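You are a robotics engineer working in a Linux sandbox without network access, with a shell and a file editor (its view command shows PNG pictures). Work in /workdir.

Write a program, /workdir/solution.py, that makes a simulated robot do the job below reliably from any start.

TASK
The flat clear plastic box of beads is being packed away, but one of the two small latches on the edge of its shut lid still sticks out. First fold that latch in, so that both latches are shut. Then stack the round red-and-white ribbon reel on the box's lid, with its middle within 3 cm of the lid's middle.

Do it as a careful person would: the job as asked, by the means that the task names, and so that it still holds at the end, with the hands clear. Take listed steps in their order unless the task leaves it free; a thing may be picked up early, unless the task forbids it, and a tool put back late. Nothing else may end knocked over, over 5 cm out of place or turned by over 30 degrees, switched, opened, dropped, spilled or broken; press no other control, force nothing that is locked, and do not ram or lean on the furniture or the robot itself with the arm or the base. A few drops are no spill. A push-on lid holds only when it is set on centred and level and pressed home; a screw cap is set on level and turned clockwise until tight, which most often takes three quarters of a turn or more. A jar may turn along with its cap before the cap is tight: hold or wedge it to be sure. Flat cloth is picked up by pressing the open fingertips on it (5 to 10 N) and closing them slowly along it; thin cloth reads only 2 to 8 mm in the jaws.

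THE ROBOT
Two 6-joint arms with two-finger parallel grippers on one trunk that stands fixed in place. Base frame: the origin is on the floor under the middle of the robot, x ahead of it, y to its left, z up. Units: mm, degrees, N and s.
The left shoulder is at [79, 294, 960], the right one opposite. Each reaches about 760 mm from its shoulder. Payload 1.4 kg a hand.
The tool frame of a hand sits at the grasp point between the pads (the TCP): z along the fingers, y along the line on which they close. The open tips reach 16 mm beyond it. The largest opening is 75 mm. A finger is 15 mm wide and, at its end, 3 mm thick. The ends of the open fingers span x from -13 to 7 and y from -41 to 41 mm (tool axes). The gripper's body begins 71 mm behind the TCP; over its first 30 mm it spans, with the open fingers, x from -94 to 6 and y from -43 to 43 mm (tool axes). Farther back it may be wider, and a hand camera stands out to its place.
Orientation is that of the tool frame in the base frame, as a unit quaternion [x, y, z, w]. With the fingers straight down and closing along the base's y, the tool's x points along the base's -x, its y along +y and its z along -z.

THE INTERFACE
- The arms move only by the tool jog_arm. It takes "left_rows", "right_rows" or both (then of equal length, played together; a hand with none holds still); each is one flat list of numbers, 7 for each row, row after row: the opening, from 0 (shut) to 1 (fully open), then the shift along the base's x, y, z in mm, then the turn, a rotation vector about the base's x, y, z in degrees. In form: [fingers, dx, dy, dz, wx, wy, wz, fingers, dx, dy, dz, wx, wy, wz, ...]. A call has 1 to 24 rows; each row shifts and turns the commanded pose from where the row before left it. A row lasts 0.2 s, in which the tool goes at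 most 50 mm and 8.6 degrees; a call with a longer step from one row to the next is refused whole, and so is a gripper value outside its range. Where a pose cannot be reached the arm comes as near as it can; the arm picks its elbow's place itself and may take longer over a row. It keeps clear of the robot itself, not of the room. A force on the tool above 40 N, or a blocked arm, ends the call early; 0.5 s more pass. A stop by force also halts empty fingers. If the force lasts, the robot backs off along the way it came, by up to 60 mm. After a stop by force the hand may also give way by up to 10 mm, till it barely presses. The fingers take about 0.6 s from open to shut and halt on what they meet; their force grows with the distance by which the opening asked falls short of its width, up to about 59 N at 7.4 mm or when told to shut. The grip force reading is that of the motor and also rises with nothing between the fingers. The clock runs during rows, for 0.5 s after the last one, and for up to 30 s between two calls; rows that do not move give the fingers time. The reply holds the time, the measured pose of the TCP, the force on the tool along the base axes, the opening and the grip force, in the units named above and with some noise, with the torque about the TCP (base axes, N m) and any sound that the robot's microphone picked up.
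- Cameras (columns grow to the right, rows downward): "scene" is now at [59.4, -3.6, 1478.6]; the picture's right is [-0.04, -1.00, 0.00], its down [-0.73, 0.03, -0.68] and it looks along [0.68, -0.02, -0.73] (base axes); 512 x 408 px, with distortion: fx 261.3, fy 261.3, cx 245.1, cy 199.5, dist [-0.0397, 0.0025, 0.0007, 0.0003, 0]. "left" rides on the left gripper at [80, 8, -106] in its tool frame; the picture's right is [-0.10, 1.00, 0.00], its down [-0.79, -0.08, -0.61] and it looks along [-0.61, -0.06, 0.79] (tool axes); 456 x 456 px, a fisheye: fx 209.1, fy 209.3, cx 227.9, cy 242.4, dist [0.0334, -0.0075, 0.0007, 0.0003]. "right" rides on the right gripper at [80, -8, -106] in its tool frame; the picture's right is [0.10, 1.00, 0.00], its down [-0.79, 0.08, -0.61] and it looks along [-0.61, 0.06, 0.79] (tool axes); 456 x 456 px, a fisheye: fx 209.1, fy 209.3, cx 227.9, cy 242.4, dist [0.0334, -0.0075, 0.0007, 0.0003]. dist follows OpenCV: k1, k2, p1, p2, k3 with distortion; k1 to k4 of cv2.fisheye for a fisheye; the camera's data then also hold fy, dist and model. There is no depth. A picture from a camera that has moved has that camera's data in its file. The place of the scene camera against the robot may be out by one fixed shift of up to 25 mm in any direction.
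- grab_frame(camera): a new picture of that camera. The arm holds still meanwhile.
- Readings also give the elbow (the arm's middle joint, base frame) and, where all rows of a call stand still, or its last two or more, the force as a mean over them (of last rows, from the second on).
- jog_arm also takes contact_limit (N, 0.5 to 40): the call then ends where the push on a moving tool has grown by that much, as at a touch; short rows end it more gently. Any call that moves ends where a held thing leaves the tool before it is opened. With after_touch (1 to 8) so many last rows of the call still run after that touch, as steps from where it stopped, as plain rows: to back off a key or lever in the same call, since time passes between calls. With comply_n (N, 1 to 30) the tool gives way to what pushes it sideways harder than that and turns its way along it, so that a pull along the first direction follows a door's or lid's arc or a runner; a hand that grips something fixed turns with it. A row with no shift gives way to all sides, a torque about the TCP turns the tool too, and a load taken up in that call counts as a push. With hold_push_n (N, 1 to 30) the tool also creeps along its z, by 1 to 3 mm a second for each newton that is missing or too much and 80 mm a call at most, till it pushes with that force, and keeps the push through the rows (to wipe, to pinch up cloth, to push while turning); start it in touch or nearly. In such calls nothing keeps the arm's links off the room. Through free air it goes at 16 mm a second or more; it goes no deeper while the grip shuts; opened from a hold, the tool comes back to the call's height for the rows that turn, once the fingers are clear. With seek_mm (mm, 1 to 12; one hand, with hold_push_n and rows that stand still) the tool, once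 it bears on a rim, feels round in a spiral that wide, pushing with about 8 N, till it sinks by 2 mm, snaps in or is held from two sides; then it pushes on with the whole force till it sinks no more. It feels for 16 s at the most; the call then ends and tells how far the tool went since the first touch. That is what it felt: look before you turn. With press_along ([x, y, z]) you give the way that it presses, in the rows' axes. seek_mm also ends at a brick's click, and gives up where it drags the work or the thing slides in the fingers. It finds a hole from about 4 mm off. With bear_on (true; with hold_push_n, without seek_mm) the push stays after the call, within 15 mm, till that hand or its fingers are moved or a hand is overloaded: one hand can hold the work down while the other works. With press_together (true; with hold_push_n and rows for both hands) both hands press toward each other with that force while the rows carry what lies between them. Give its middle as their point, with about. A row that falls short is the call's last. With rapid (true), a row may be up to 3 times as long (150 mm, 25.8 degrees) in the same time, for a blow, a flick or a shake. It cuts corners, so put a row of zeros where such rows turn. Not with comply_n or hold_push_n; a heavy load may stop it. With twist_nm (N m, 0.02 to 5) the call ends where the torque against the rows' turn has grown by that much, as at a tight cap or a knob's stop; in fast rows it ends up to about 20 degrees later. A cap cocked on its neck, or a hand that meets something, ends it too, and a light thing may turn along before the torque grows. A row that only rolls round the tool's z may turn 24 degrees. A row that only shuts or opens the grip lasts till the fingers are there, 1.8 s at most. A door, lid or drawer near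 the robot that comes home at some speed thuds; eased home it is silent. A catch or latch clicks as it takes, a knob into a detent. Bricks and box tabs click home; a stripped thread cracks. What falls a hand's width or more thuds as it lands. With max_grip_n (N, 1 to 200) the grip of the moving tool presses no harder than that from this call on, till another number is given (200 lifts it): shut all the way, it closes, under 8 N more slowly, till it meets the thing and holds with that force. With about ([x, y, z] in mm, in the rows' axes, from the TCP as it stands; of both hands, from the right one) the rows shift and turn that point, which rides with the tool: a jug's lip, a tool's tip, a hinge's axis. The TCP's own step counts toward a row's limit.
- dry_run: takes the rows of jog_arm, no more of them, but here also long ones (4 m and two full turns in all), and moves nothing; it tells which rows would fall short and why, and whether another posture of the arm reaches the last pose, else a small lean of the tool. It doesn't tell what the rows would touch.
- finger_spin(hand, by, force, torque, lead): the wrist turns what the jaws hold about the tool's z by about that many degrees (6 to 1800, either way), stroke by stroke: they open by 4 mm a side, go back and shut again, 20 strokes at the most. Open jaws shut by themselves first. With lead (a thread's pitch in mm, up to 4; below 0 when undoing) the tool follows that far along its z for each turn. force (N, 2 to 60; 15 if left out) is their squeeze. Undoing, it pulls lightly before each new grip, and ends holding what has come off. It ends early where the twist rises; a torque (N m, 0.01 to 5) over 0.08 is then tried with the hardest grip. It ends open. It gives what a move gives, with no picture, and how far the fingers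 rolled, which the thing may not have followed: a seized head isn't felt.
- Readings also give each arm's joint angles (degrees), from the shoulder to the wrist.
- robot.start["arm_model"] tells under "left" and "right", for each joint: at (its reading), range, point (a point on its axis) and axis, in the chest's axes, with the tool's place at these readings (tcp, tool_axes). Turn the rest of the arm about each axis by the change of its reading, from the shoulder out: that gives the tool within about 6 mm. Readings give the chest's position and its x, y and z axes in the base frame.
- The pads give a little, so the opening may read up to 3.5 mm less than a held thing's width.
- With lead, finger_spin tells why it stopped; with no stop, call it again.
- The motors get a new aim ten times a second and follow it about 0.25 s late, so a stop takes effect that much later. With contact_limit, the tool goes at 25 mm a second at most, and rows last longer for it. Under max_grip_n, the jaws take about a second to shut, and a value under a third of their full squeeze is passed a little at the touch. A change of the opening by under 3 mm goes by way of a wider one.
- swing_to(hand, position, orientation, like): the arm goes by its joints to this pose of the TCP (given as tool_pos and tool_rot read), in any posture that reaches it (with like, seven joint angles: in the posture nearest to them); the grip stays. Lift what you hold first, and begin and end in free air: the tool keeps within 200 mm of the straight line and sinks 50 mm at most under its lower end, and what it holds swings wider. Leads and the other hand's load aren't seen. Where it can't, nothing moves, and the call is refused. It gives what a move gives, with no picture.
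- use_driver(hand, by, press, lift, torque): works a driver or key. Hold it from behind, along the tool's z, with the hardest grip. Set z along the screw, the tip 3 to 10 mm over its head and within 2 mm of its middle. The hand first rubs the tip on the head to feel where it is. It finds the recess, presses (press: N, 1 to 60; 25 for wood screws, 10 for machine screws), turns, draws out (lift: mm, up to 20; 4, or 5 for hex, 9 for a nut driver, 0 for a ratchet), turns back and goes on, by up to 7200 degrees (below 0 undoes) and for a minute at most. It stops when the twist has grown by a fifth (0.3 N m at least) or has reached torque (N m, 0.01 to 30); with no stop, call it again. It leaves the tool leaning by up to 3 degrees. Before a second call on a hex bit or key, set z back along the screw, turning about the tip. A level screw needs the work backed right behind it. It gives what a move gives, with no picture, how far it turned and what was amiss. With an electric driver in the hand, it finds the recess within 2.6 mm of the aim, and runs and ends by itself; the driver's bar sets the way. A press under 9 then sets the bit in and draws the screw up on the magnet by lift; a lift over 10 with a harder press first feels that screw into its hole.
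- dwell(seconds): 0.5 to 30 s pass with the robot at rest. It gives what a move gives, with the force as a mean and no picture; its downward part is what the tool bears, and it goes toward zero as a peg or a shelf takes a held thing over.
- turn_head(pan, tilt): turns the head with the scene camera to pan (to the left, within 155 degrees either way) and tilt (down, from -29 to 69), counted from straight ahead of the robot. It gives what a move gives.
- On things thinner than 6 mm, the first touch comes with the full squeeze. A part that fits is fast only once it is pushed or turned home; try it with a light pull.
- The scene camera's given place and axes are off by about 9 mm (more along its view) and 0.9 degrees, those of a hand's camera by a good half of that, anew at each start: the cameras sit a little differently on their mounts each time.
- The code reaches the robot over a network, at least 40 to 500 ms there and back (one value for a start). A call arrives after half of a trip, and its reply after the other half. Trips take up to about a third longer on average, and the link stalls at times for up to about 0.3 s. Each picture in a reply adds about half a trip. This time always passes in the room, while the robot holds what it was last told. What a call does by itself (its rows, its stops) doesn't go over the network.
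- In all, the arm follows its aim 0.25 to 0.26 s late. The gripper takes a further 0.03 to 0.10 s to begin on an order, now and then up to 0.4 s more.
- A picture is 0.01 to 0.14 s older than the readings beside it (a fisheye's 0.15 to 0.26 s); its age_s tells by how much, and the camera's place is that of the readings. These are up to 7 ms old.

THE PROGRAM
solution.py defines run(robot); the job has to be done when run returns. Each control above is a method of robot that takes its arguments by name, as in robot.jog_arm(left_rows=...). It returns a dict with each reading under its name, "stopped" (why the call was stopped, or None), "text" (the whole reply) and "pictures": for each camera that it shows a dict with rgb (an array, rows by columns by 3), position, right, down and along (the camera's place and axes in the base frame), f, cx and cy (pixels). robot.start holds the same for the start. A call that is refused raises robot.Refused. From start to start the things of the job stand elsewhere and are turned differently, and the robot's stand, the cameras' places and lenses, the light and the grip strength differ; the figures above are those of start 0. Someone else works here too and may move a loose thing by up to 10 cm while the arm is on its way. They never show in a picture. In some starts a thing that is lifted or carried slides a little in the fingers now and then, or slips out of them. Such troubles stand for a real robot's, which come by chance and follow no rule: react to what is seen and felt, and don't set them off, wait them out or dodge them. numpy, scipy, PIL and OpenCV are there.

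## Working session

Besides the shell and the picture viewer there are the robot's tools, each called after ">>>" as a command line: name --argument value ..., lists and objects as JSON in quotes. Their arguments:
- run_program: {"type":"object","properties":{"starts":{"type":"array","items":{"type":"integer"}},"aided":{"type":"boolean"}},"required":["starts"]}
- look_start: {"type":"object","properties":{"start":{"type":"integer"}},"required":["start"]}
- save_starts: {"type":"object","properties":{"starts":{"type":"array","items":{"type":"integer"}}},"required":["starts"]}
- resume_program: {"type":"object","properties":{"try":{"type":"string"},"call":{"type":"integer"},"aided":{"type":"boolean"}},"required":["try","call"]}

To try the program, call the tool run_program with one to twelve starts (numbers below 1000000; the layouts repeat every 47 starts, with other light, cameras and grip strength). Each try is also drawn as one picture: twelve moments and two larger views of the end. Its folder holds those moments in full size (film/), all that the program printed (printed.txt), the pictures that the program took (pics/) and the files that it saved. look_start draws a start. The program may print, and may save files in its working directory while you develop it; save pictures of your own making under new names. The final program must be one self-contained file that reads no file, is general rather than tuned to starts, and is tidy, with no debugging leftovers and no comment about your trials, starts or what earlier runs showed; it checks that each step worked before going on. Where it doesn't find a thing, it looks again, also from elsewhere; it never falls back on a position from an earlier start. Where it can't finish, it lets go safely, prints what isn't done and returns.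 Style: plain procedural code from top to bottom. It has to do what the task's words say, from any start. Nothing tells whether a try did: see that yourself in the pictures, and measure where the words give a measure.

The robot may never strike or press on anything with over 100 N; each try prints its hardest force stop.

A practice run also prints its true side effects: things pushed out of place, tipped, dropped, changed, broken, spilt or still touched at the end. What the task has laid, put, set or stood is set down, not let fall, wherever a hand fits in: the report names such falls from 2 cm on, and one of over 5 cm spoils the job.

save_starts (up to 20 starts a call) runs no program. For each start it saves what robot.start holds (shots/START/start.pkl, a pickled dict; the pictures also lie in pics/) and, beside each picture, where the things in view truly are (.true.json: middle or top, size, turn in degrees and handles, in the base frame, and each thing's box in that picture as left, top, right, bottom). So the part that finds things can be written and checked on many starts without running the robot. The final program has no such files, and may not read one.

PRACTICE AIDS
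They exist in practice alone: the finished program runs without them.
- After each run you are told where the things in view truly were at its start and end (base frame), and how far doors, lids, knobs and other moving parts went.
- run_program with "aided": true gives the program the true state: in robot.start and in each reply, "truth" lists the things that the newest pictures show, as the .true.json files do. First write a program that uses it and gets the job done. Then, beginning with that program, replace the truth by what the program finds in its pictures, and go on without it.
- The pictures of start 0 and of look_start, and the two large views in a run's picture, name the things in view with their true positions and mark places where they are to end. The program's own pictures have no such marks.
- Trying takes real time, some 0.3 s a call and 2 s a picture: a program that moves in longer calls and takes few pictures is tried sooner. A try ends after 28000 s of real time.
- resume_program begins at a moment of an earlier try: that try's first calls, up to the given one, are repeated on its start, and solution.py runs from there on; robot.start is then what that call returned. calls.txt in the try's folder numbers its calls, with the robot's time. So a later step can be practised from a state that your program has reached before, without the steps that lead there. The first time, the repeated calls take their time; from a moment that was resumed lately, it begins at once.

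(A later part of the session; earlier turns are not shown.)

```bash
cd /workdir; cat src/p4_plan.py
```

```text
# ---------------------------------------------------------------- plans

def plan_view(arms, box):
    """The arm and pose from which a hand camera looks squarely down on the box and its latches."""
    plans = []
    for arm in arms:
        axes, tilt = postures(arm, box[0], 2)
        sight = axes @ unit(np.array([-0.07, 0, 1])) * 230
        places = box[0] - sight - axes @ LENS
        beyond_latches = (-sight @ box[1][:, 1] - BOX_HALF[1]).clip(0)
        cost = tilt + 0.5 * beyond_latches + strain(arm, places, axes) + 2 * (box[0][2] + 50 - places[:, 2]).clip(0)
        plans.append((cost.min(), arm, places[cost.argmin()], axes[cost.argmin()]))
    return min(plans, key=lambda plan: plan[0])


def leading_tip(axes, outward):
    """The part of the shut fingertips, from the TCP, that meets a face with this outward normal first."""
    corners = np.einsum("...ij,kj->...ki", axes, TIP_CORNERS)
    weights = np.exp(-(corners - corners.mean(-2, keepdims=True)) @ outward)[..., None]
    return (weights * corners).sum(-2) / weights.sum(-2)


def overhang(axes, wall_axes):
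    """By how many degrees the shut fingers lean over a wall."""
    edges = np.einsum("...ij,kj->...ki", wall_axes.T @ axes, FINGER_EDGES)
    return np.degrees(np.arctan2(-edges[..., 1], edges[..., 2])).max(-1)


def headroom(axes):
    """How far the hand's body and its camera are above the fingertips."""
    body = np.minimum((axes[..., 2, :] @ BODY_CORNERS.T).min(-1), axes[..., 2, :] @ CAMERA_BODY - CAMERA_RADIUS)
    return body - (axes[..., 2, :] @ TIP_CORNERS.T).mean(-1)


def wall_pose(box, spot, facing):
    """The frame at a spot on the lid's edge, with y pointing outward; both are complex numbers in the box's frame."""
    return box[0] + box[1] @ [spot.real, spot.imag, 0], box[1] @ turn((np.angle(facing, deg=True) - 90) * UP)


def plan_stroke(arms, wall, path, most_overhang):
    """The cost, arm and orientation with which the shut fingertips can follow a path in a wall's frame."""
    plans = []
    for arm in arms:
        axes, tilt = postures(arm, wall[0])
        lean = overhang(axes, wall[1])
        cost = tilt + 2 * (lean + 4).clip(0) + (-lean - 15).clip(0)
        cost[(lean > most_overhang) | (headroom(wall[1].T @ axes) < 22)] = np.inf
        tips = leading_tip(axes, wall[1][:, 1])
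        cost += np.max([strain(arm, wall[0] + wall[1] @ point - tips, axes) for point in path], 0)
        plans.append((cost.min(), arm, axes[cost.argmin()]))
    return min(plans, key=lambda plan: plan[0])


def plan_press(arms, places):
    """The cost, arm and orientation with which the shut fingertips can press down at all these places."""
    plans = []
    for arm in arms:
        axes, tilt = postures(arm, places[0])
        cost = tilt + np.max([strain(arm, place - leading_tip(axes, UP), axes) for place in places], 0)
        cost += 0.5 * (50 - headroom(axes)).clip(0) + 150 * (abs(axes[:, 2, 1]) - 0.45).clip(0)
        cost[places[0][2] + headroom(axes) < TABLE_Z + BOX_HEIGHT + 12] = np.inf
        plans.append((cost.min(), arm, axes[cost.argmin()]))
    return min(plans, key=lambda plan: plan[0])


def stacking_arms(work):
    """The arms that reach the middle of the lid, or else those that come nearest to it."""
    spans = [np.linalg.norm(flat(work["box"][0] - arm["base"])) for arm in work["arms"]]
    return [arm for arm, span in zip(work["arms"], spans) if span < max(PUT_REACH, min(spans) + 20)]


def levelled(pose):
    """The slight turn from upright to the upright of a thing that lies flat, as a hand sees it."""
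    return turn(np.degrees(np.cross(UP, pose[1][:, 2])).clip(-6, 6))


def plan_carry(arms, reel, box, margin=0):
    """The cost and arm to stack the reel, the hand's orientation at both ends, and how far it sets it down short."""
    plans = []
    for arm in arms:
        tilt, swerve, more_tilt, short = np.mgrid[10:48:2.5, -60:61:10, 0:11:5, 0:49:4].reshape(4, -1)
        to_reel, to_box = (unit(flat(thing[0] - arm["base"])) for thing in (reel, box))
        picking = levelled(reel) @ hand_axes(heading(to_reel) + swerve, tilt, 0, 0)
        putting = levelled(box) @ hand_axes(heading(to_box), tilt + more_tilt, 0, 0)
        pick, put = reel[0] - picking @ PAD, box[0] + REEL_HEIGHT * UP - np.outer(short, to_box) - putting @ PAD
        cost = 0.3 * abs(tilt - 22) + 0.1 * abs(swerve) + 0.6 * more_tilt + 1.5 * short
        cost += strain(arm, pick + margin * to_reel, picking) + strain(arm, put + margin / 3 * to_box, putting)
        camera = (pick + picking @ CAMERA_BODY - box[0]) @ box[1]
        over_box = (abs(camera[:, :2]) < BOX_HALF + CAMERA_RADIUS + 25).all(1)
        cost[over_box & (tilt > 35)] = np.inf
        for side in -1, 1:
            finger = (reel[0] + 45 * side * picking[..., 1] - box[0]) @ box[1]
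            cost += 2 * (20 - (abs(finger[:, :2]) - BOX_HALF).max(1)).clip(0, 30)
        best = cost.argmin()
        plans.append((cost[best], arm, picking[best], putting[best], short[best] * to_box))
    return min(plans, key=lambda plan: plan[0])


def planar(pose):
    """A pose on the table as two complex numbers: its place, and the direction of its x axis."""
    return complex(*pose[0][:2]), np.exp(1j * np.radians(heading(pose[1][:, 0])))


def room_at(work, places):
    """The distances from complex places on the table to the reel, to the box, and to the nearest other thing."""
    middle, direction = planar(work["box"])
    cells, near = (places - middle + MAP_HALF * (1 + 1j)) / MAP_PITCH, (places - middle) / direction
    return (abs(places - planar(work["reel"])[0]) - REEL_RADIUS,
            np.hypot((abs(near.real) - BOX_HALF[0]).clip(0), (abs(near.imag) - BOX_HALF[1]).clip(0)),
            ndimage.map_coordinates(work["room"], [cells.imag, cells.real], order=1, mode="nearest"))


def spare_reach(arms, places, facings, limits):
    """The reach that the better arm has to spare at walls with these complex places and outward normals."""
    ways = np.array([complex(*arm["base"][:2]) - places for arm in arms])
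    return (np.interp(abs(np.angle(facings / ways, deg=True)), *limits) - abs(ways)).max(0)


def possible_pushes():
    """Rows of spot, facing and length of a push on a wall or a drag on the lid, and the box's shift and turn."""
    (length, width), pushes = BOX_HALF, []
    walls = [(side * complex(x, width), side * 1j) for side in (-1, 1) for x in (-76, -26, 0, 26, 76)]
    walls += [(side * complex(length, y), side) for side in (-1, 1) for y in (-48, -24, 0, 24, 48)]
    drags = [(-40 * facing, facing) for facing in np.exp(2j * np.pi * np.arange(16) / 16)]
    for spot, facing in walls + drags:
        direction = 1
        for gone in range(5, 81, 5):
            lever = spot * direction
            direction *= np.exp(-5j * (facing * lever.conjugate()).imag / (TURNING_DRAG ** 2 + abs(lever) ** 2))
            if gone in (20, 35, 55, 80):
                pushes.append([spot, facing, gone, spot - gone * facing - spot * direction, direction])
    return np.array(pushes)


def plan_pushes(work, badness):
    """First pushes (spot, facing, length) of the short series that most lessen the badness of the box's pose."""
    def crowding(places):
        to_reel, _, to_others = room_at(work, places)
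        return np.maximum(20 - to_reel, 5 - to_others).clip(0)

    pushes = possible_pushes()
    spot, facing, length, shift, spin = pushes.T
    on_lid = abs(spot) < BOX_HALF[1]
    rim = np.r_[np.unique(spot[~on_lid]), BOX_HALF @ [[1, 1, -1, -1], [1j, -1j, 1j, -1j]]]
    place, direction = (np.array([[value]]) for value in planar(work["box"]))
    nearest = min(work["front"] + 60, place.real.item())
    to_beat, outcome = badness(place, direction).item(), np.full(len(pushes), np.inf)
    effort, first = 0, np.arange(len(pushes))
    for _ in range(5):
        touch, outward = place + direction * spot, direction * facing
        place, direction = place + direction * shift, direction * spin
        spare = np.minimum(*(spare_reach(work["arms"], at, np.where(on_lid, -outward, outward), PUSH_REACH)
                             for at in (touch, touch - length * outward)))
        effort = effort + 8 + 15 * on_lid + 0.05 * abs(length) + 0.2 * (25 - spare).clip(0)
        effort += 2 * crowding(touch + 22 * outward)
        effort += crowding(place[..., None] + direction[..., None] * rim).max(-1) + 0.05 * badness(place, direction)
        effort[(spare < 0) | (place.real < nearest)] = np.inf
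        total, first = effort + badness(place, direction), np.broadcast_to(first, effort.shape)
        np.minimum.at(outcome, first, total)
        kept = np.argsort(total, axis=None)[:250, None]
        place, direction, effort, first = (values.ravel()[kept] for values in (place, direction, effort, first))
    return [(spot[k], facing[k], length[k].real) for k in np.argsort(outcome)[:20] if outcome[k] < to_beat]


def plan_slide(work, margin):
    """The first of two straight slides over free table that best bring the reel to where one hand can stack it."""
    def effort(start, leg):
        track = start + np.linspace(0.2, 1, 5) * leg
        _, to_box, to_others = room_at(work, track)
        crowding = (REEL_RADIUS - np.min([to_box - 25, to_others, track.real - work["front"] - 15], 0)).clip(0)
        return abs(leg) * (1 + 0.3 * crowding.mean(-1, keepdims=True)) + 5 * crowding[..., -1:]

    bases, stackers = ([complex(*arm["base"][:2]) for arm in arms] for arms in (work["arms"], stacking_arms(work)))
    legs = np.outer(np.arange(30, 151, 30), np.exp(2j * np.pi * np.arange(24) / 24)).ravel()
    reel, first, second = planar(work["reel"])[0], legs[:, None, None], np.r_[0, 2 * legs][:, None]
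    pressing = (np.maximum(abs(reel - np.array(bases)), abs(reel + first - bases)) - PUT_REACH).clip(0)
    picking = (abs(reel + first + second - stackers) - PICK_REACH + margin).clip(0)
    cost = effort(reel, first) + 1.3 * effort(reel + first, second) + 10 * picking
    best = legs[(cost.min((1, 2)) + 30 * pressing.min((1, 2))).argmin()]
    return np.array([best.real, best.imag, 0])
```

```bash
cd /workdir; cat src/p5_task.py
```

```text
# ---------------------------------------------------------------- looking

def reel_corners(pose):
    circle = (REEL_RADIUS + 1) * turn(np.outer(np.arange(0, 360, 15), UP))[:, 0]
    return pose[0] + np.r_[circle, circle - REEL_HEIGHT * UP] @ pose[1].T


def survey(work):
    """Find the box and the reel with the head camera, the hands out of the way. Returns whether that worked."""
    for arm in work["arms"]:
        park(arm)
    for view in HEAD_VIEWS:
        if view != work["head"]:
            work["robot"].turn_head(pan=view[0], tilt=view[1])
            work["head"] = view
        picture = take_picture(work["robot"], "scene")
        eye = picture["position"] = picture["position"] + work["head_shift"]
        ahead = np.array([400, 0, TABLE_Z])
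        reel_score, reel = search(picture, reel_looks, 48, 3, [(ahead + REEL_HEIGHT * UP, np.eye(3))], 520)
        hide(picture, reel_corners(reel))
        box_score, box = search(picture, box_looks, 132, 6, [(ahead + BOX_HEIGHT * UP, np.eye(3))], 500, range(0, 360, 10))
        _, box = search(picture, box_looks, 132, 3, [box], 12, np.arange(-6, 7, 1.5))
        _log('SURVEY reel %.2f box %.2f' % (reel_score, box_score), reel[0], box[0], round(heading(box[1][:, 0])))  # DEV
        if reel_score > 0.42 and box_score > 0.45:
            raised = eye + (reel[0] - eye) * (1 + BOX_HEIGHT / (reel[0] - eye)[2])
            work["stacked"] = (abs((raised - box[0]) @ box[1])[:2] < BOX_HALF).all()
            if work["touched"]:
                (old_place, old_direction), (place, direction) = planar(work["box"]), planar(box)
                work["shifted"] += place - old_place
                work["turned"] *= direction / old_direction
            work["room"], work["front"] = free_table(picture, box, reel)
            work.update(box=box, reel=(raised, reel[1]) if work["stacked"] else reel, touched=False)
            return True
    return False


def inspect_latches(work):
    """Look at the box from close above. Returns how plainly each latch sticks out, or None."""
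    cost, arm, place, axes = plan_view(work["arms"], work["box"])
    if np.isinf(cost):
        return None
    reach_out(work["arms"], arm, 1, place, axes)
    picture = hand_picture(arm)
    box = find_box(picture, work["box"], 70)
    if box is None:
        return None
    if not work["head_shift"].any():
        shift = work["head_shift"] = flat(box[0] - work["box"][0])
        for thing in "box", "reel":
            work[thing] = work[thing][0] + shift, work[thing][1]
    latches = np.array([sticking_out(picture, box, along) for along in LATCHES])
    return None if np.isnan(latches).any() else latches


# ---------------------------------------------------------------- the box

def approach_wall(work, spot, facing, path, most_overhang):
    """Bring shut fingers over a spot of the lid's edge. Returns the arm, its axes and the wall as it sees it, or None."""
    box = work["box"]
    wall = wall_pose(box, spot, facing)
    cost, arm, axes = plan_stroke(work["arms"], wall, path, most_overhang)
    _log('APPROACH', spot, facing, cost, arm['side'], overhang(axes, wall[1]))  # DEV
    if np.isinf(cost):
        return None
    reach_out(work["arms"], arm, 0, wall[0] + wall[1] @ [0, 12, 55] - leading_tip(axes, wall[1][:, 1]), axes)
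    box = find_box(hand_picture(arm), box, 54)
    if box is None:
        return None
    wall = wall_pose(box, spot, facing)
    cost, _, axes = plan_stroke([arm], wall, path, most_overhang + 10)
    _log('  replanned', cost, overhang(axes, wall[1]))  # DEV
    if np.isinf(cost):
        return None
    move(arm, wall[0] + wall[1] @ [0, 12, 15] - leading_tip(axes, wall[1][:, 1]), axes, 15)
    box = find_box(hand_picture(arm), box, 18)
    if box is None:
        return None
    wall = wall_pose(box, spot, facing)
    return arm, axes, (wall[0] - leading_tip(axes, wall[1][:, 1]), wall[1])


def fold_latch(work, along):
    """Wipe a latch down and inward with the fingertips until it clicks. Returns whether they got to wipe it."""
    wipe = np.array([[0, 8, 5], [0, 7, -5], [0, 5, -11], [0, 2, -13], [0, -1, -13], [0, -4, -13], [0, -8, -12]])
    ready = approach_wall(work, complex(along, BOX_HALF[1]), 1j, wipe[::2], 10)
    if ready is None:
        return False
    arm, axes, (origin, wall_axes) = ready
    clicks = arm["clicks"]
    move_exactly(arm, origin + wall_axes @ wipe[0], axes, 8)
    _log('  at', (tool_pose(arm)[0] - origin) @ wall_axes)  # DEV
    for point in wipe[1:]:
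        went = move(arm, origin + wall_axes @ point, axes, 4)
        _log('  at', (tool_pose(arm)[0] - origin) @ wall_axes, 'for', point)  # DEV
        if not went or arm["clicks"] > clicks:
            break
    move(arm, origin + [[0, 11, -7], [0, 12, 30]] @ wall_axes.T, axes, 8)
    return True


def drag(work, find, thing, spots, shift, force):
    """Slide a thing with the shut fingertips pressed on its top by about so many N, at the handiest of some spots."""
    plans = [(*plan_press(work["arms"], thing[0] + [spot, spot + shift]), spot) for spot in spots]
    cost, arm, axes, spot = min(plans, key=lambda plan: plan[0] + 0.6 * np.linalg.norm(plan[3]))
    _log('DRAG', shift, spot, cost, arm['side'], axes[2] * 100)  # DEV
    if np.isinf(cost):
        return False
    spot = spot - leading_tip(axes, UP)
    reach_out(work["arms"], arm, 0, thing[0] + spot + 70 * UP, axes)
    for reach, height in (54, 35), (20, -4):
        thing = find(hand_picture(arm), thing, reach)
        if thing is None or not move(arm, thing[0] + spot + height * UP, axes, 8):
            return True
    end = thing[0] + spot + shift
    lever = flat(end - shift / 2 - arm["base"])
    press = force * SOFTNESS * (lever @ lever) * (UP + 0.45 * unit(lever))
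    arm["trim"] -= press
    if move(arm, [end - shift, end], axes, 8):
        move(arm, end + flat(end - tool_pose(arm)[0]).clip(-25, 25), axes, 8)
    _log('  missed', end - tool_pose(arm)[0])  # DEV
    arm["trim"] += press
    move(arm, tool_pose(arm)[0] + 30 * UP, axes, 8)
    return True


def push_wall(work, spot, facing, length):
    """Push the box by a fingertip on its side. Returns False if no arm can do that."""
    path = np.array([[0, 16, -12], [0, -length - 7, -12]])
    if np.isinf(plan_stroke(work["arms"], wall_pose(work["box"], spot, facing), path, 45)[0]):
        return False
    _log('PUSH', spot, facing, path[1] * [1, 1, 0])  # DEV
    ready = approach_wall(work, spot, facing, path, 45)
    if ready is not None:
        arm, axes, (origin, wall_axes) = ready
        path = path + [[0, 0, 0], [0, 11 * np.tan(np.radians(overhang(axes, wall_axes).clip(0, 45))), 0]]
        start, end = origin + path @ wall_axes.T
        if move(arm, [start + 20 * wall_axes[:, 2], start], axes, 10) and move(arm, end, axes, 6):
            move(arm, end + 0.7 * flat(end - tool_pose(arm)[0]).clip(-12, 12), axes, 6)
        _log('  missed', (end - tool_pose(arm)[0]) @ wall_axes)  # DEV
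        clear = tool_pose(arm)[0] + 8 * wall_axes[:, 1]
        move(arm, [clear, clear + 40 * UP], axes, 10)
    return True


def slide_box(work, badness):
    """Slide the box one step toward a pose of less badness. Returns whether there was such a step."""
    box, work["touched"] = work["box"], True
    for spot, facing, length in plan_pushes(work, badness):
        if abs(spot) < BOX_HALF[1]:
            place, axes = wall_pose(box, spot, facing)
            if drag(work, find_box, box, [place - box[0]], -length * axes[:, 1], 10):
                return True
        elif push_wall(work, spot, facing, length):
            return True
    return False


def shut_latch(work):
    """Fold in the latch that sticks out; where it faces away out of reach, slide the box round first."""
    def reach_at_latch(place, direction):
        latch = place + direction * complex(LATCHES[chosen], BOX_HALF[1])
        return spare_reach(work["arms"], latch, 1j * direction, FOLD_REACH) - margin

    def badness(place, direction):
        return 3 * (15 - reach_at_latch(place, direction)).clip(0) + 0.15 * displacement(work, place, direction)

    chosen, wipes, margin = None, np.zeros(2), 0
    for _ in range(18):
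        if not survey(work):
            return False
        if chosen is None:
            latches = inspect_latches(work)
            _log('LATCHES', latches, wipes)  # DEV
            if latches is None:
                continue
            signs = latches.max() < 0.6, any(arm["clicks"] for arm in work["arms"]), wipes.sum() > 2
            if sum(signs) > 1:
                return True
            chosen = (latches - 0.4 * wipes).argmax()
        if reach_at_latch(*planar(work["box"])) > 0 or not slide_box(work, badness):
            margin = min(margin + 10, 40)
            if fold_latch(work, LATCHES[chosen]):
                wipes[chosen] += 1
                chosen = None
    return False


def displacement(work, place, direction):
    """How far poses are from where the box stood before the hands moved it, with a degree counted as 1.7 mm."""
    now_place, now_direction = planar(work["box"])
    turned = np.angle(work["turned"] * direction / now_direction, deg=True)
    return np.hypot(abs(work["shifted"] + place - now_place), 1.7 * turned)


def put_box_back(work):
    """Slide the box back if the hands moved it. Returns whether its latches are shut after that."""
    slides = 0
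    while displacement(work, *planar(work["box"])) > 22 + 2 * slides and slides < 12:
        _log('DISPLACED', np.round(work['shifted']), round(np.angle(work['turned'], deg=True)))  # DEV
        if not slide_box(work, lambda *pose: 2 * displacement(work, *pose).clip(8)) or not survey(work):
            break
        slides += 1
    return slides == 0 or shut_latch(work)


# ---------------------------------------------------------------- the reel

def slide_reel(work, shift):
    reel = work["reel"]
    inward = unit(min((flat(arm["base"] - reel[0]) for arm in work["arms"]), key=np.linalg.norm))
    drag(work, find_reel, reel, np.outer([0, 12, 24], inward), shift, 3.5)


def behind(reel, axes, back, height):
    """The place of the TCP that has the pads some mm behind and above the middle of the reel's top."""
    return reel[0] - back * unit(np.cross(axes[:, 1], UP)) + height * UP - axes @ PAD


def grip_reel(arm, reel, axes):
    """Lower the open fingers behind the reel, slide them along its sides and grip it. Returns whether they hold it."""
    move_exactly(arm, behind(reel, axes, 24, 24), axes, 10, 4)
    reel = find_reel(hand_picture(arm), reel, 20)
    if reel is None:
        return False
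    for back in 22, 0:
        if not move_exactly(arm, behind(reel, axes, back, 0), axes, 8, 2.5):
            return False
    return set_grip(arm, 0, max_grip_n=25) > 2 * REEL_RADIUS - 6


def holds_reel(arm):
    return arm["grip"] == 0 and arm["reading"][arm["side"] + "_opening"] > 1.5 * REEL_RADIUS


def let_go(arm):
    """Open the fingers and draw them back and up."""
    set_grip(arm, 1)
    position, axes = tool_pose(arm)
    back = position - 15 * unit(np.cross(axes[:, 1], UP))
    move(arm, [back + 8 * UP, back + 45 * UP], axes, 8)


def carry_reel(work, arm, picking, putting):
    """Pick the reel up, carry it low and set it down on the lid; or back on the table, if that cannot be done."""
    box, reel = work["box"], work["reel"]
    reach_out(work["arms"], arm, 1, box[0] - putting @ (LENS + [-40, 0, 195]), putting)
    box = find_box(hand_picture(arm), box, 54)
    if box is None:
        return
    reel = reel[0] + (box[0] - work["box"][0]) / 2, levelled(box)
    travel(arm, behind(reel, picking, 25, 70), picking)
    reel = find_reel(hand_picture(arm), reel, 60)
    if reel is None:
        return
    cost, _, picking, putting, short = plan_carry([arm], reel, box)
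    _log('  carry', cost, np.degrees(np.arccos([-picking[2, 2], -putting[2, 2]])), short)  # DEV
    if np.isinf(cost):
        return
    if grip_reel(arm, reel, picking):
        picked_at, seen = tool_pose(arm)[0], None
        lifted, over_lid = picked_at + (BOX_HEIGHT + CLEARANCE) * UP, (REEL_HEIGHT + CLEARANCE) * UP - short - putting @ PAD
        if move_exactly(arm, lifted, picking, 10, 6) and holds_reel(arm) and move(arm, box[0] + over_lid, putting, 20):
            picture, (position, axes) = hand_picture(arm), tool_pose(arm)
            hide(picture, reel_corners((position + axes @ PAD, axes @ picking.T)))
            seen = spot_box(picture, box, 30)
        if seen is not None and holds_reel(arm):
            move(arm, [seen[0] + over_lid - 8 * UP, seen[0] + over_lid - (CLEARANCE + 7) * UP], putting, 6)
            _log('  set down', tool_pose(arm)[0] - seen[0] - over_lid + 20 * UP)  # DEV
        elif holds_reel(arm):
            move(arm, [lifted, picked_at - 4 * UP], picking, 12)
    let_go(arm)


def stack_reel(work):
    """Put the reel on the middle of the lid. Returns whether it was seen to lie there."""
    for attempt in range(14):
        miss, margin = flat(work["box"][0] - work["reel"][0]), 15 + 3 * attempt
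        _log('STACK', work['stacked'], miss)  # DEV
        if work["stacked"] and np.linalg.norm(miss) < 15 + min(attempt, 7):
            return True
        cost, arm, picking, putting, short = plan_carry(stacking_arms(work), work["reel"], work["box"], margin)
        _log('  carry', cost, arm['side'], np.degrees(np.arccos([-picking[2, 2], -putting[2, 2]])), short)  # DEV
        if work["stacked"]:
            slide_reel(work, miss)
        elif np.isfinite(cost):
            carry_reel(work, arm, picking, putting)
        else:
            slide_reel(work, plan_slide(work, margin))
        if not survey(work):
            return False
    return work["stacked"] and np.linalg.norm(flat(work["box"][0] - work["reel"][0])) < 27


# ---------------------------------------------------------------- the job

def run(robot):
    arms = [make_arm(robot, side) for side in ("left", "right")]
    work = {"robot": robot, "arms": arms, "head": None, "head_shift": np.zeros(3),
            "touched": False, "shifted": 0j, "turned": 1 + 0j}
    shut = stacked = False
    try:
        for arm in arms:
            park(arm)
            hand_picture(arm)
            _log('LENS', arm['lens_shift'], arm['clarity'])  # DEV
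        shut = shut_latch(work) and put_box_back(work)
        stacked = shut and stack_reel(work)
    except robot.Refused as refusal:
        print("The robot refused a call:", refusal)
    for arm in arms:
        if holds_reel(arm):
            move(arm, tool_pose(arm)[0] - (BOX_HEIGHT + CLEARANCE) * UP, step=8)
            let_go(arm)
        park(arm)
    if not shut:
        print("Not done: the latch is not shut.")
    if abs(work["shifted"]) > 50 or abs(np.angle(work["turned"], deg=True)) > 30:
        print("Not done: the box is not back in its place.")
    if not stacked:
        print("Not done: the reel is not on the middle of the lid.")
```

```bash
cd /workdir; cat dev/tbox.py; echo ------; cat dev/vis.py; echo ------; cat dev/ed.py; echo -----; cat dev/wrap.py; echo ----; cat dev/build.sh; cat dev/lg.sh; ls runs | tail -50; ls dev
```

```text
import vis,os
from vis import *
vis._log=lambda *a:L.append(a)
fs=[f for f in sorted(glob.glob('/workdir/runs/0[1-9]*/g*t.pkl')) if f[14:17]>='015' and f[14:17] not in('017','018','021') and '016_start13' not in f and '016_start4' not in f]
REF=pickle.load(open('ref.pkl','rb')) if os.path.exists('ref.pkl') else {}
part=int(sys.argv[1]);rng=np.random.default_rng(part);n=0;sh=[];t0=time.time()
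for f in fs[part%2::2] if part>=0 else fs:
    if f in REF and (REF[f] is None or part<0): continue
    d,a=load(f);w=d['who'];L=[]
    if not('approach_wall' in w or 'inspect' in w or 'view_box' in w or ('drag' in w and 'reel' not in w)) or 'bead box' not in d['alltruth']: REF[f]=None;continue
    a['clarity']=1;p=hand_picture(a);g=truebox(d)
    if part<0:
        best=(None,0)
        for k in range(40):
            r=fit_box(p,(g[0]+rng.normal(0,min(k,9),3),g[1]))
            if r[1]>best[1] and np.linalg.norm(flat(r[0][0]-g[0]))<22: best=r
            if best[1]>.93: break
        REF[f]=best;print(f[14:],best[1],best[0][0]-g[0]) if best[1]<.93 else 0;continue
    ref=REF[f][0];low=tool_pose(a)[0][2]-ref[0][2]<45
    guess=(ref[0]+rng.normal(0,4,3),ref[1]@turn(rng.normal(0,1,3))) if low else (ref[0]+rng.normal(0,11,3),g[1]@turn(rng.normal(0,1.5)*UP))
    r=find_box(p,guess,18 if low else 54);n+=1
    if r is None or np.linalg.norm(r[0]-ref[0])>3: print(f[14:],low,(guess[0]-ref[0]).round(),None if r is None else (r[0]-ref[0]).round(1),[l[0].strip() for l in L])
    else: sh.append(float(L[-1][0].split()[-1]))
if part<0: pickle.dump(REF,open('ref.pkl','wb'))
else: print(n,'shares',np.sort(sh)[:8],'%.1fs each'%((time.time()-t0)/n))
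------
import sys,pickle,glob,numpy as np,cv2,warnings,time
sys.path.insert(0,'/workdir/dev')
from mont import mont
for f in ['p1_head','p2_motion','p3_vision','p4_plan']: exec(compile(open(f'/workdir/src/{f}.py').read(),f,'exec'))
np.set_printoptions(precision=2,suppress=True,linewidth=200)
class FakeRobot:
    def __init__(s,d,start=None): s.d=d;s.start=start
    def grab_frame(s,camera): return s.d
START0=pickle.load(open('/workdir/shots/0/start.pkl','rb'))
def load(f):
    d=pickle.load(open(f,'rb'));c=next(iter(d['pictures']));r=FakeRobot(d,START0)
    if c=='scene': return d,r
    a=make_arm(r,c);a['reading']=d['state'];a['lens_shift']=d.get('shift',{}).get(c,np.zeros(3));return d,a
def truebox(d):
    T=d['alltruth']['bead box'];b=np.array(T['centre']);b[2]=772;return b,turn(T['yaw']*UP)
def u8(im): return np.nan_to_num(im).clip(0,255).astype(np.uint8)[...,::-1].copy()
_log=print
------
import re
def sub(f,a,b):
    f='/workdir/src/'+f;s=open(f).read();assert s.count(a)==1,(f,a,s.count(a));open(f,'w').write(s.replace(a,b))
def fn(f,name,new):
    f='/workdir/src/'+f;s=open(f).read();i=s.index('\ndef %s('%name)+1;m=re.search(r'\n\n\n(?=\S)|\n?\Z',s[i:]);open(f,'w').write(s[:i]+new.strip('\n')+s[i+m.start():])
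P1,P2,P3,P4,P5='p1_head.py','p2_motion.py','p3_vision.py','p4_plan.py','p5_task.py'
-----


# ======== development wrapper
import pickle as _pk, time as _time, traceback as _tb, sys as _sys
_run = run
_D = {'truth': {}, 'n': 0}
def _log(*a):
    with open('dev.log', 'a') as f: print(*a, file=f)
class _Proxy:
    def __init__(s, r):
        s.r = r; s.start = r.start; s.Refused = r.Refused; s.last = r.start; s.k = 0; s.note(r.start)
    def note(s, r):
        for t in r.get('truth') or []: _D['truth'][t['name']] = t
        if 'left_tool_pos' in r: s.last = r
    def __getattr__(s, name):
        fn = getattr(s.r, name)
        def call(**kw):
            r = fn(**kw); s.note(r); s.k += 1; T = _D['truth']
            who = '>'.join(f.name for f in _tb.extract_stack()[:-1] if f.filename == __file__ and f.name not in ('run', 'jog', 'move', 'take_picture'))
            if name == 'grab_frame':
                d = dict(r); d['state'] = {k: v for k, v in s.last.items() if k not in ('pictures', 'truth')}
                d['alltruth'] = {k: v for k, v in T.items() if 'bead box' in k or 'reel' in k}; d['who'] = who; d.pop('truth', None)
                d['shift'] = {a['side']: a['lens_shift'].copy() for a in _D.get('arms', [])}
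                _pk.dump(d, open('g%03d_%s.pkl' % (s.k, kw['camera']), 'wb'))
                _log(s.k, 'GRAB', kw['camera'], who)
            elif name == 'jog_arm':
                h = 'left' if 'left_rows' in kw else 'right'
                extra = [k[:40] + ':' + str(v)[:90] for k, v in r.items() if k not in ('stopped', 'text', 'time', 'truth', 'pictures') and not k.startswith(('left_', 'right_', 'chest', 'head', 'left joints', 'right joints'))]
                g = lambda n, k: T.get(n, {}).get(k)
                _log(s.k, r['time'], h[0], who, r[h + '_tool_pos'], 'F', r[h + '_ft_force'], 'o', r[h + '_opening'], r[h + '_grasp_force'], *extra,
                     *(['|', g('left bead box latch', 'now'), g('bead box', 'centre'), g('bead box', 'yaw'), g('ribbon reel', 'centre'), g('ribbon reel', 'tilt')] if T else []))
            return r
        return call
_make_arm = make_arm
def make_arm(robot, side):
    a = _make_arm(robot, side); _D.setdefault('arms', []).append(a); return a
def run(robot):
    np.set_printoptions(precision=1, suppress=True, linewidth=200)
    _run(_Proxy(robot))
----
#!/bin/sh
cd /workdir
if [ "$1" = final ]; then cat src/p1_head.py src/p2_motion.py src/p3_vision.py src/p4_plan.py src/p5_task.py | grep -v '# DEV$' > solution.py
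else cat src/p1_head.py src/p2_motion.py src/p3_vision.py src/p4_plan.py src/p5_task.py dev/wrap.py > solution.py; fi
python3 -m py_compile solution.py && wc -l solution.py
#!/bin/sh
# one-line-ish summary of a run
for d in "$@"; do python3 - $d <<'P'
import sys,re
d=sys.argv[1];o=[];at=None;n=lambda l:re.findall(r'-?\d+\.?\d*|inf',l)
for l in open(d+'/dev.log'):
    v=n(l)
    if l.startswith('LENS'): o.append('lens%.2f'%float(v[-1]))
    elif l.startswith('SURVEY'): o.append('S(%s,%s)'%(v[0][1:],v[1][1:]))
    elif l.startswith('LATCHES'): o.append('L'+l[8:l.find(']')+1].replace('  ',' ') if 'None' not in l else 'Lnone')
    elif l.startswith('APPROACH'): o.append('A'+('l' if 'left' in l else 'r')+('inf' if 'inf' in l else ''))
    elif l.startswith('  replanned'): o.append('oh%.0f'%float(v[1])+('INF' if 'inf' in l else ''))
    elif l.startswith('  box score'): o.append('b'+v[0][1:]) if float(v[0])<.6 else 0
    elif l.startswith('  box share'): o.append('sh'+v[0][1:]) if float(v[0])<.9 else 0
    elif l.startswith('  reel score'): o.append('r(%s,%s)'%(v[0][1:],v[1][1:])) if float(v[0])<.65 or float(v[1])>.16 else 0
    elif l.startswith('  reel not'): o.append('NOREEL')
    elif l.startswith('  at'):
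        if at: o.append('click@'+','.join('%.0f'%float(x) for x in v[:3])+'/'+(v[4] if len(v)>4 else ''))
        at=None
    elif l.startswith('PUSH'): o.append('PUSH'+v[-2].rstrip('.'))
    elif l.startswith('DRAG'): o.append('DRAG(%.0f,%.0f)'%(float(v[0]),float(v[1])))
    elif l.startswith('DISPL'): o.append('D'+l[10:].strip())
    elif l.startswith('STACK'): o.append('ON(%.0f,%.0f)'%(float(v[0]),float(v[1])) if 'True' in l else 'ST')
    elif l.startswith('  carry'): o.append('c%.0f'%float(v[0])+('l' if 'left' in l else 'r' if 'right' in l else '/%.0f'%float(v[1]))) if not o[-1].startswith('ON') else 0
    elif l.startswith('  set down'): o.append('down%.0f'%float(v[2]))
    elif l[0].isdigit():
        if 'heard:' in l: at='click' in l;o.append('' if at else re.search(r'heard:\S+',l)[0])
        if 'grip_reel>set_grip' in l: o.append('grip'+re.search(r' o (\S+)',l)[1])
        if 'stopped' in l or 'out of reach' in l: o.append('<%s %s>'%(v[0],l[re.search('stopped|out of reach',l).start():].split('|')[0][:90]))
print(d[5:],' '.join(x for x in o if x),open(d+'/printed.txt').read().strip()[-600:])
P
done
004_start2
005_start2
006_start2
007_start2
008_start34
009_start34
010_start11
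011_start34
012_start8
013_start23
013_start8
014_start0
014_start1
014_start10
014_start3
014_start4
014_start5
014_start6
014_start7
014_start8
014_start9
015_start0
015_start7
016_start1
016_start13
016_start34
016_start4
016_start6
016_start8
017_start13
018_start13
019_start13
020_start1
020_start13
020_start4
021_start43
022_start30
022_start39
022_start43
023_start113
023_start114
023_start115
023_start124
023_start128
023_start137
023_start140
023_start99
build.sh
cam.py
collect.py
ed.py
fing.py
fing2.py
kin.py
lg.sh
lib0.py
mont.py
pushfit.py
simpush.py
sol_020.py
src_016
summ.py
summ2.py
t.py
t1.py
t2.py
t3.py
tb.py
tbox.py
tf.py
tr.py
tr2.py
ts.py
vis.py
wrap.py
```

```bash
cd /workdir/dev; sed -i 's/default_rng(part)/default_rng(abs(part))/' tbox.py; rm -f ref.pkl; time python3 tbox.py -1
```

```text
016_start34/g032_right.pkl 0.7005502801192435 [-11.87   2.7   19.04]
016_start34/g034_right.pkl 0.7134518874318976 [-10.2    3.14  19.66]
016_start34/g157_right.pkl 0.767696053641183 [  7.85 -18.25  21.11]
020_start13/g010_left.pkl 0.8811529059159128 [ 20.9    6.26 -21.33]
020_start13/g012_left.pkl 0.5711355711284437 [  0.07  -9.36 -24.08]
real	0m47.584s
user	0m47.508s
sys	0m1.077s
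```

```bash
cd /workdir/dev; cat tr2.py; echo ----; cat cam.py; cat mont.py; cd ..; dev/lg.sh runs/023_*
```

```text
from vis import *
import vis
if len(sys.argv)>1: vis.RIBBON_RADIUS=float(sys.argv[1])
for f in sorted(glob.glob('/workdir/runs/015_start*/g*t.pkl')):
    d,a=load(f);a['clarity']=1
    if 'carry_reel' in d['who'] and 'lid' not in d['who']:
        t0=time.time();p=hand_picture(a);t,R=tool_pose(a);g=np.array(d['alltruth']['ribbon reel']['centre'])+[6,-9,12]
        r=find_reel(p,g,30)
        if r and 'pick' not in d['who']: print('     held',(r[0]-t)@R)
print(time.time()-t0)
----
import numpy as np,cv2,pickle
from scipy.spatial.transform import Rotation as Rot
def axes(p): return np.array([p['right'],p['down'],p['along']],float)
def project(p,P):
    P=np.asarray(P,float);c=(P-p['position'])@axes(p).T;k=p['dist']
    if p['model']=='fisheye':
        r=np.hypot(c[...,0],c[...,1])+1e-9;t=np.arctan2(r,c[...,2]);t2=t*t
        s=t*(1+t2*(k[0]+t2*(k[1]+t2*(k[2]+t2*k[3]))))/r;x,y=c[...,0]*s,c[...,1]*s
    else:
        z=np.maximum(c[...,2],1);a,b=c[...,0]/z,c[...,1]/z;r2=a*a+b*b;s=1+r2*(k[0]+r2*(k[1]+r2*k[4]))
        x=a*s+2*k[2]*a*b+k[3]*(r2+2*a*a);y=b*s+k[2]*(r2+2*b*b)+2*k[3]*a*b
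    return np.stack([p['f']*x+p['cx'],p['fy']*y+p['cy']],-1)
def overlay(d,sc=2,rot=True,draw=True):
    c,p=next(iter(d['pictures'].items()));im=cv2.resize(np.asarray(p['rgb'])[...,::-1].copy(),None,fx=sc,fy=sc,interpolation=cv2.INTER_CUBIC)
    def pts(P,col):
        for q in project(p,P): cv2.circle(im,tuple(int(v) for v in (q+.5)*sc),1,col,-1)
    T=d.get('alltruth',{})
    if draw and 'bead box' in T:
        b=np.array(T['bead box']['centre']);y=np.radians(T['bead box']['yaw']);b[2]=772
        u=np.array([np.cos(y),np.sin(y),0]);n=np.array([-u[1],u[0],0])
        pts([b+i*92*u+j*65.5*n for i in(-1,1) for j in(-1,1)]+[b-51*u+65*n],(0,255,0))
    if draw and 'ribbon reel' in T:
        a=np.linspace(0,6.28,12);pts(np.array(T['ribbon reel']['centre'])+np.c_[36*np.cos(a),36*np.sin(a),8+0*a],(0,255,0))
    if draw and c!='scene':
        s=d['state'];R=Rot.from_quat(s[c+'_tool_rot']).as_matrix();t=np.array(s[c+'_tool_pos']);o=s[c+'_opening']/2
        pts([t+R@[0,i*o,z] for i in(-1,1) for z in(0,16)],(0,255,255))
    return im[::-1,::-1].copy() if rot and c!='scene' else im
if __name__=='__main__':
    import sys
    from mont import mont
    out=sys.argv[1];cols=int(sys.argv[2]);sc=float(sys.argv[3]);x0,y0,x1,y1=[int(int(v)*sc) for v in sys.argv[4].split(',')]
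    ims=[]
    for f in sys.argv[5:]:
        im=overlay(pickle.load(open(f,'rb')),sc)[y0:y1,x0:x1].copy()
        cv2.putText(im,f.replace('runs/','')[:-4],(4,14),0,.45,(0,255,255),1);ims.append(im)
    mont(ims,cols,out)
import sys,cv2,numpy as np
def mont(ims,cols,out,scale=1):
    ims=[cv2.resize(i,None,fx=scale,fy=scale,interpolation=cv2.INTER_CUBIC if scale>1 else cv2.INTER_AREA) if scale!=1 else i for i in ims]
    h=max(i.shape[0] for i in ims);w=max(i.shape[1] for i in ims)
    rows=(len(ims)+cols-1)//cols
    M=np.zeros((rows*h,cols*w,3),np.uint8)
    for k,i in enumerate(ims):
        if i.ndim==2: i=np.dstack([i]*3)
        M[k//cols*h:k//cols*h+i.shape[0],k%cols*w:k%cols*w+i.shape[1]]=i
    cv2.imwrite(out,M)
if __name__=='__main__':
    out=sys.argv[1];cols=int(sys.argv[2]);sc=float(sys.argv[3])
    mont([cv2.imread(f) for f in sys.argv[4:]],cols,out,sc)
023_start113 lens0.69 lens0.75 S(.67,.69) L[1. 0.1] Al oh-4 click@0,3,-14/2 S(.70,.69) L[-0.  0.1] ST c3r c3/31 NOREEL S(.70,.69) ST c3r c3/31 grip70.4 down6 S(.64,.66) ON(-7,-5) 
023_start114 lens0.69 lens0.71 S(.68,.68) L[1. 0.2] Ar oh-14 click@-2,9,-15/5 S(.69,.67) L[0.4 0.1] ST c63r sh.76 c48/48 r(.74,.44) S(.69,.67) ST c64r sh.53 S(.69,.67) ST c70r sh.53 S(.69,.67) ST c72r sh.48 S(.69,.67) ST c74r sh.44 S(.69,.68) ST c75r sh.56 S(.69,.67) ST c81r sh.41 S(.69,.67) ST cinfl DRAG(-52,30) S(.71,.68) ST c72r sh.46 S(.71,.68) ST c72r sh.53 S(.71,.67) ST c77r sh.57 S(.71,.67) ST c78r sh.53 S(.71,.67) ST c78r sh.59 S(.71,.67) ST c78r sh.53 S(.71,.67) Not done: the reel is not on the middle of the lid.
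023_start115 lens0.79 lens0.65 S(.60,.74) L[ 1. -0.1] Al oh-4 click@1,4,-11/5 S(.61,.74) L[0. 0.1] ST cinfl DRAG(-145,39) NOREEL S(.62,.74) ST cinfl DRAG(-104,60) S(.62,.74) ST c6l c5/38 grip71.0 down-4 S(.57,.63) ON(4,0) 
023_start124 lens0.49 lens0.58 S(.68,.74) L[1. 0.3] PUSH-87 Ar oh-8 S(.70,.76) Al oh-3 click@1,-2,-17/-1 S(.69,.77) L[-0.  0.1] D(-26+66j) -15 PUSH-87 Al oh-3 S(.69,.76) S(.69,.76) L[0.2 0. ] ST cinfl DRAG(-87,23) S(.71,.76) ST c6l c3/37 grip70.7 down-3 S(.56,.70) ON(-0,-1) 
023_start128 lens0.74 lens0.73 S(.72,.71) L[1. 0.2] PUSH-87 Al oh21 S(.71,.74) PUSH-87 Al oh9 S(.71,.73) PUSH-62 Ar oh-3 S(.71,.69) Ar oh-6 click@0,7,-10/5 S(.71,.70) L[0.1 0.3] D(-116-86j) -14 PUSH-87 Al oh-5 S(.71,.71) D(-60-34j) -5 PUSH-62 Al oh-4 S(.71,.70) S(.71,.70) L[-0. 0.] ST cinfl DRAG(-106,106) NOREEL S(.72,.70) ST cinfl DRAG(-75,130) S(.75,.70) ST c9l c6/42 grip71.0 down1 S(.61,.65) ON(-4,3) 
023_start137 lens0.64 lens0.40 S(.59,.64) L[1. 0.2] DRAG(-80,1) S(.60,.66) PUSH-62 Al oh25 S(.60,.66) Al oh-4 click@1,6,-7/5 S(.60,.66) L[0.1 0.1] D(-86-21j) 18 PUSH-27 Al oh-5 S(.60,.66) D(-74-15j) 12 PUSH-87 Al oh-4 S(.60,.64) D(-12+29j) 14 PUSH-42 Al oh-5 S(.60,.63) S(.60,.63) L[0.2 0. ] ST cinfl DRAG(-145,39) S(.65,.62) ST c11l b.59 c9/48 grip70.8 down2 S(.53,.57) ON(-7,0) 
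023_start140 lens0.57 lens0.61 S(.68,.68) L[ 1. -0.] Al sh.67 S(.69,.68) Al sh.75 oh-15 click@0,4,-10/5 S(.69,.68) L[-0.1 -0.1] ST cinfl DRAG(-104,60) S(.71,.68) ST cinfl DRAG(-87,23) S(.72,.68) ST c42l b.51 c30/50 grip70.4 b.49 down6 S(.56,.64) ON(14,-1) 
023_start99 lens0.61 lens0.21 S(.66,.67) L[1. 0.2] Al oh-3 click@-1,4,-9/5 S(.66,.67) L[-0.  0.2] ST cinfl DRAG(-52,30) S(.71,.67) ST c7l c5/43 grip70.9 down2 S(.55,.58) ON(-2,-1) 
```

```bash
cd /workdir/dev; export OMP_NUM_THREADS=1; (python3 tbox.py 0 > /tmp/b0.txt & python3 tbox.py 1 > /tmp/b1.txt; wait); cat /tmp/b0.txt /tmp/b1.txt
```

```text
016_start34/g034_right.pkl True [-0.  3. -5.] [16.   3.5  2.7] ['box score 0.67', 'box share 0.99']
016_start34/g157_right.pkl False [-25.   4.  -6.] [-5.8 30.6 -0.9] ['box score 0.75', 'box share 1.00']
020_start13/g010_left.pkl False [ 7. -2. -5.] [-28.7 -11.8   1.8] ['box score 0.75', 'box share 1.00']
023_start124/g023_left.pkl False [ 12. -10.   9.] [ 11.  -28.1   1.9] ['box score 0.72', 'box share 1.04']
023_start140/g016_left.pkl False [ -3. -16.  -2.] [ -8.8 -12.1   6.1] ['box score 0.61', 'box share 0.75']
79 shares [0.94 0.97 0.97 0.98 0.99 1.   1.   1.  ] 0.4s each
016_start34/g032_right.pkl False [  2.   1. -14.] [15.9  3.8 -2.8] ['box score 0.76', 'box share 0.99']
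020_start13/g012_left.pkl True [-2.  5.  4.] [-6.1 -2.4  3.4] ['box score 0.70', 'box share 1.00']
023_start124/g053_left.pkl False [-20.   7.   9.] [26.2 15.7 -0.2] ['box score 0.80', 'box share 1.00']
77 shares [0.95 0.96 0.97 0.99 0.99 1.   1.   1.  ] 0.4s each
```

```bash
cd /workdir; python3 dev/cam.py /tmp/m.png 3 1.2 0,0,456,456 runs/023_start140/g012_left.pkl runs/023_start140/g016_left.pkl runs/023_start140/g018_left.pkl; grep -n -A14 '^APPROACH' runs/023_start140/dev.log | cut -c1-220 | head -50
```

```text
17:APPROACH (-50.5+64.5j) 1j 46.61343421361978 left -14.240341941479976
18-10 22.5 l shut_latch>fold_latch>approach_wall>reach_out>travel [624.2, 25.1, 856.1] F [1.6, 0.0, 0.9] o 0.0 39.4 | 70.0 [736.0, 71.0, 760.0] 91.0 [706.0, -174.0, 758.0] 0
19-11 24.6 l shut_latch>fold_latch>approach_wall>reach_out>travel [650.9, 13.8, 843.4] F [6.0, -2.0, 1.1] o 0.0 38.7 | 70.0 [736.0, 71.0, 760.0] 91.0 [706.0, -174.0, 758.0] 0
20-12 GRAB left shut_latch>fold_latch>approach_wall>hand_picture
21-  box score 0.60 [-29.8 -16.8  31.3]
22-  box share 0.67 [679.2  40.9 833.7] [ 3.4 14.   6.9]
23-13 29.9 l shut_latch>survey>park>travel [299.2, 409.9, 960.7] F [-0.2, 0.5, -0.5] o 0.0 40.0 | 70.0 [736.0, 71.0, 760.0] 91.0 [706.0, -174.0, 758.0] 0
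24-14 GRAB scene shut_latch>survey
25-SURVEY reel 0.69 box 0.68 [ 706. -180.  766.] [739.  66. 773.] 90
26:APPROACH (-50.5+64.5j) 1j 46.56886404539375 left -14.372963031008762
27-15 35.5 l shut_latch>fold_latch>approach_wall>reach_out>travel [647.4, 16.0, 835.1] F [-2.0, 1.0, 0.9] o 0.0 39.3 | 70.0 [736.0, 71.0, 760.0] 91.0 [706.0, -174.0, 758.0] 0
28-16 GRAB left shut_latch>fold_latch>approach_wall>hand_picture
29-  box score 0.61 [-32.5 -16.7  32.7]
30-  box share 0.75 [730.6  55.5 788.4] [ 8.8 -1.4 13.2]
31-  replanned 50.74115246106996 -14.847838984558315
32-17 41.7 l shut_latch>fold_latch>approach_wall [638.1, 17.8, 809.5] F [3.4, -1.7, 0.8] o 0.0 39.6 | 70.0 [736.0, 71.0, 760.0] 91.0 [706.0, -174.0, 758.0] 0
33-18 43.6 l shut_latch>fold_latch>approach_wall [654.9, -11.4, 804.5] F [-9.7, 8.5, 1.9] o 0.0 38.9 | 70.0 [736.0, 71.0, 760.0] 91.0 [706.0, -174.0, 758.0] 0
34-19 GRAB left shut_latch>fold_latch>approach_wall>hand_picture
35-  box score 0.68 [-1.7 11.3  7.2]
36-  box share 1.00 [738.   64.3 776.2] [-10.5  -0.2 -13.1]
37-20 45.7 l shut_latch>fold_latch>move_exactly [649.3, 14.8, 786.7] F [11.6, -6.8, -3.4] o 0.0 38.9 | 70.0 [736.0, 71.0, 760.0] 91.0 [706.0, -174.0, 758.0] 0
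38-21 46.6 l shut_latch>fold_latch>move_exactly [649.6, 16.5, 786.9] F [-3.3, 1.0, -1.4] o 0.0 39.1 | 70.0 [736.0, 71.0, 760.0] 91.0 [706.0, -174.0, 758.0] 0
39-22 47.4 l shut_latch>fold_latch>move_exactly [650.0, 17.0, 789.2] F [2.9, -2.3, -3.2] o 0.0 38.6 | 70.0 [737.0, 71.0, 760.0] 91.0 [706.0, -174.0, 758.0] 0
40-23 48.2 l shut_latch>fold_latch>move_exactly [649.3, 13.9, 791.7] F [-0.2, 1.0, -2.0] o 0.0 38.8 | 70.0 [737.0, 71.0, 760.0] 91.0 [706.0, -174.0, 758.0] 0Traceback (most recent call last):
  File "/workdir/dev/cam.py", line 34, in <module>
    im=overlay(pickle.load(open(f,'rb')),sc)[y0:y1,x0:x1].copy()
                           ~~~~^^^^^^^^
FileNotFoundError: [Errno 2] No such file or directory: 'runs/023_start140/g018_left.pkl'
```

View /tmp/m.png

```text
The path /tmp/m.png does not exist. Please provide a valid path.
```

```bash
cd /workdir; python3 dev/cam.py /tmp/m.png 3 1.2 0,0,456,456 runs/023_start140/g012_left.pkl runs/023_start140/g016_left.pkl runs/023_start140/g019_left.pkl
```

```text
(no output)
```

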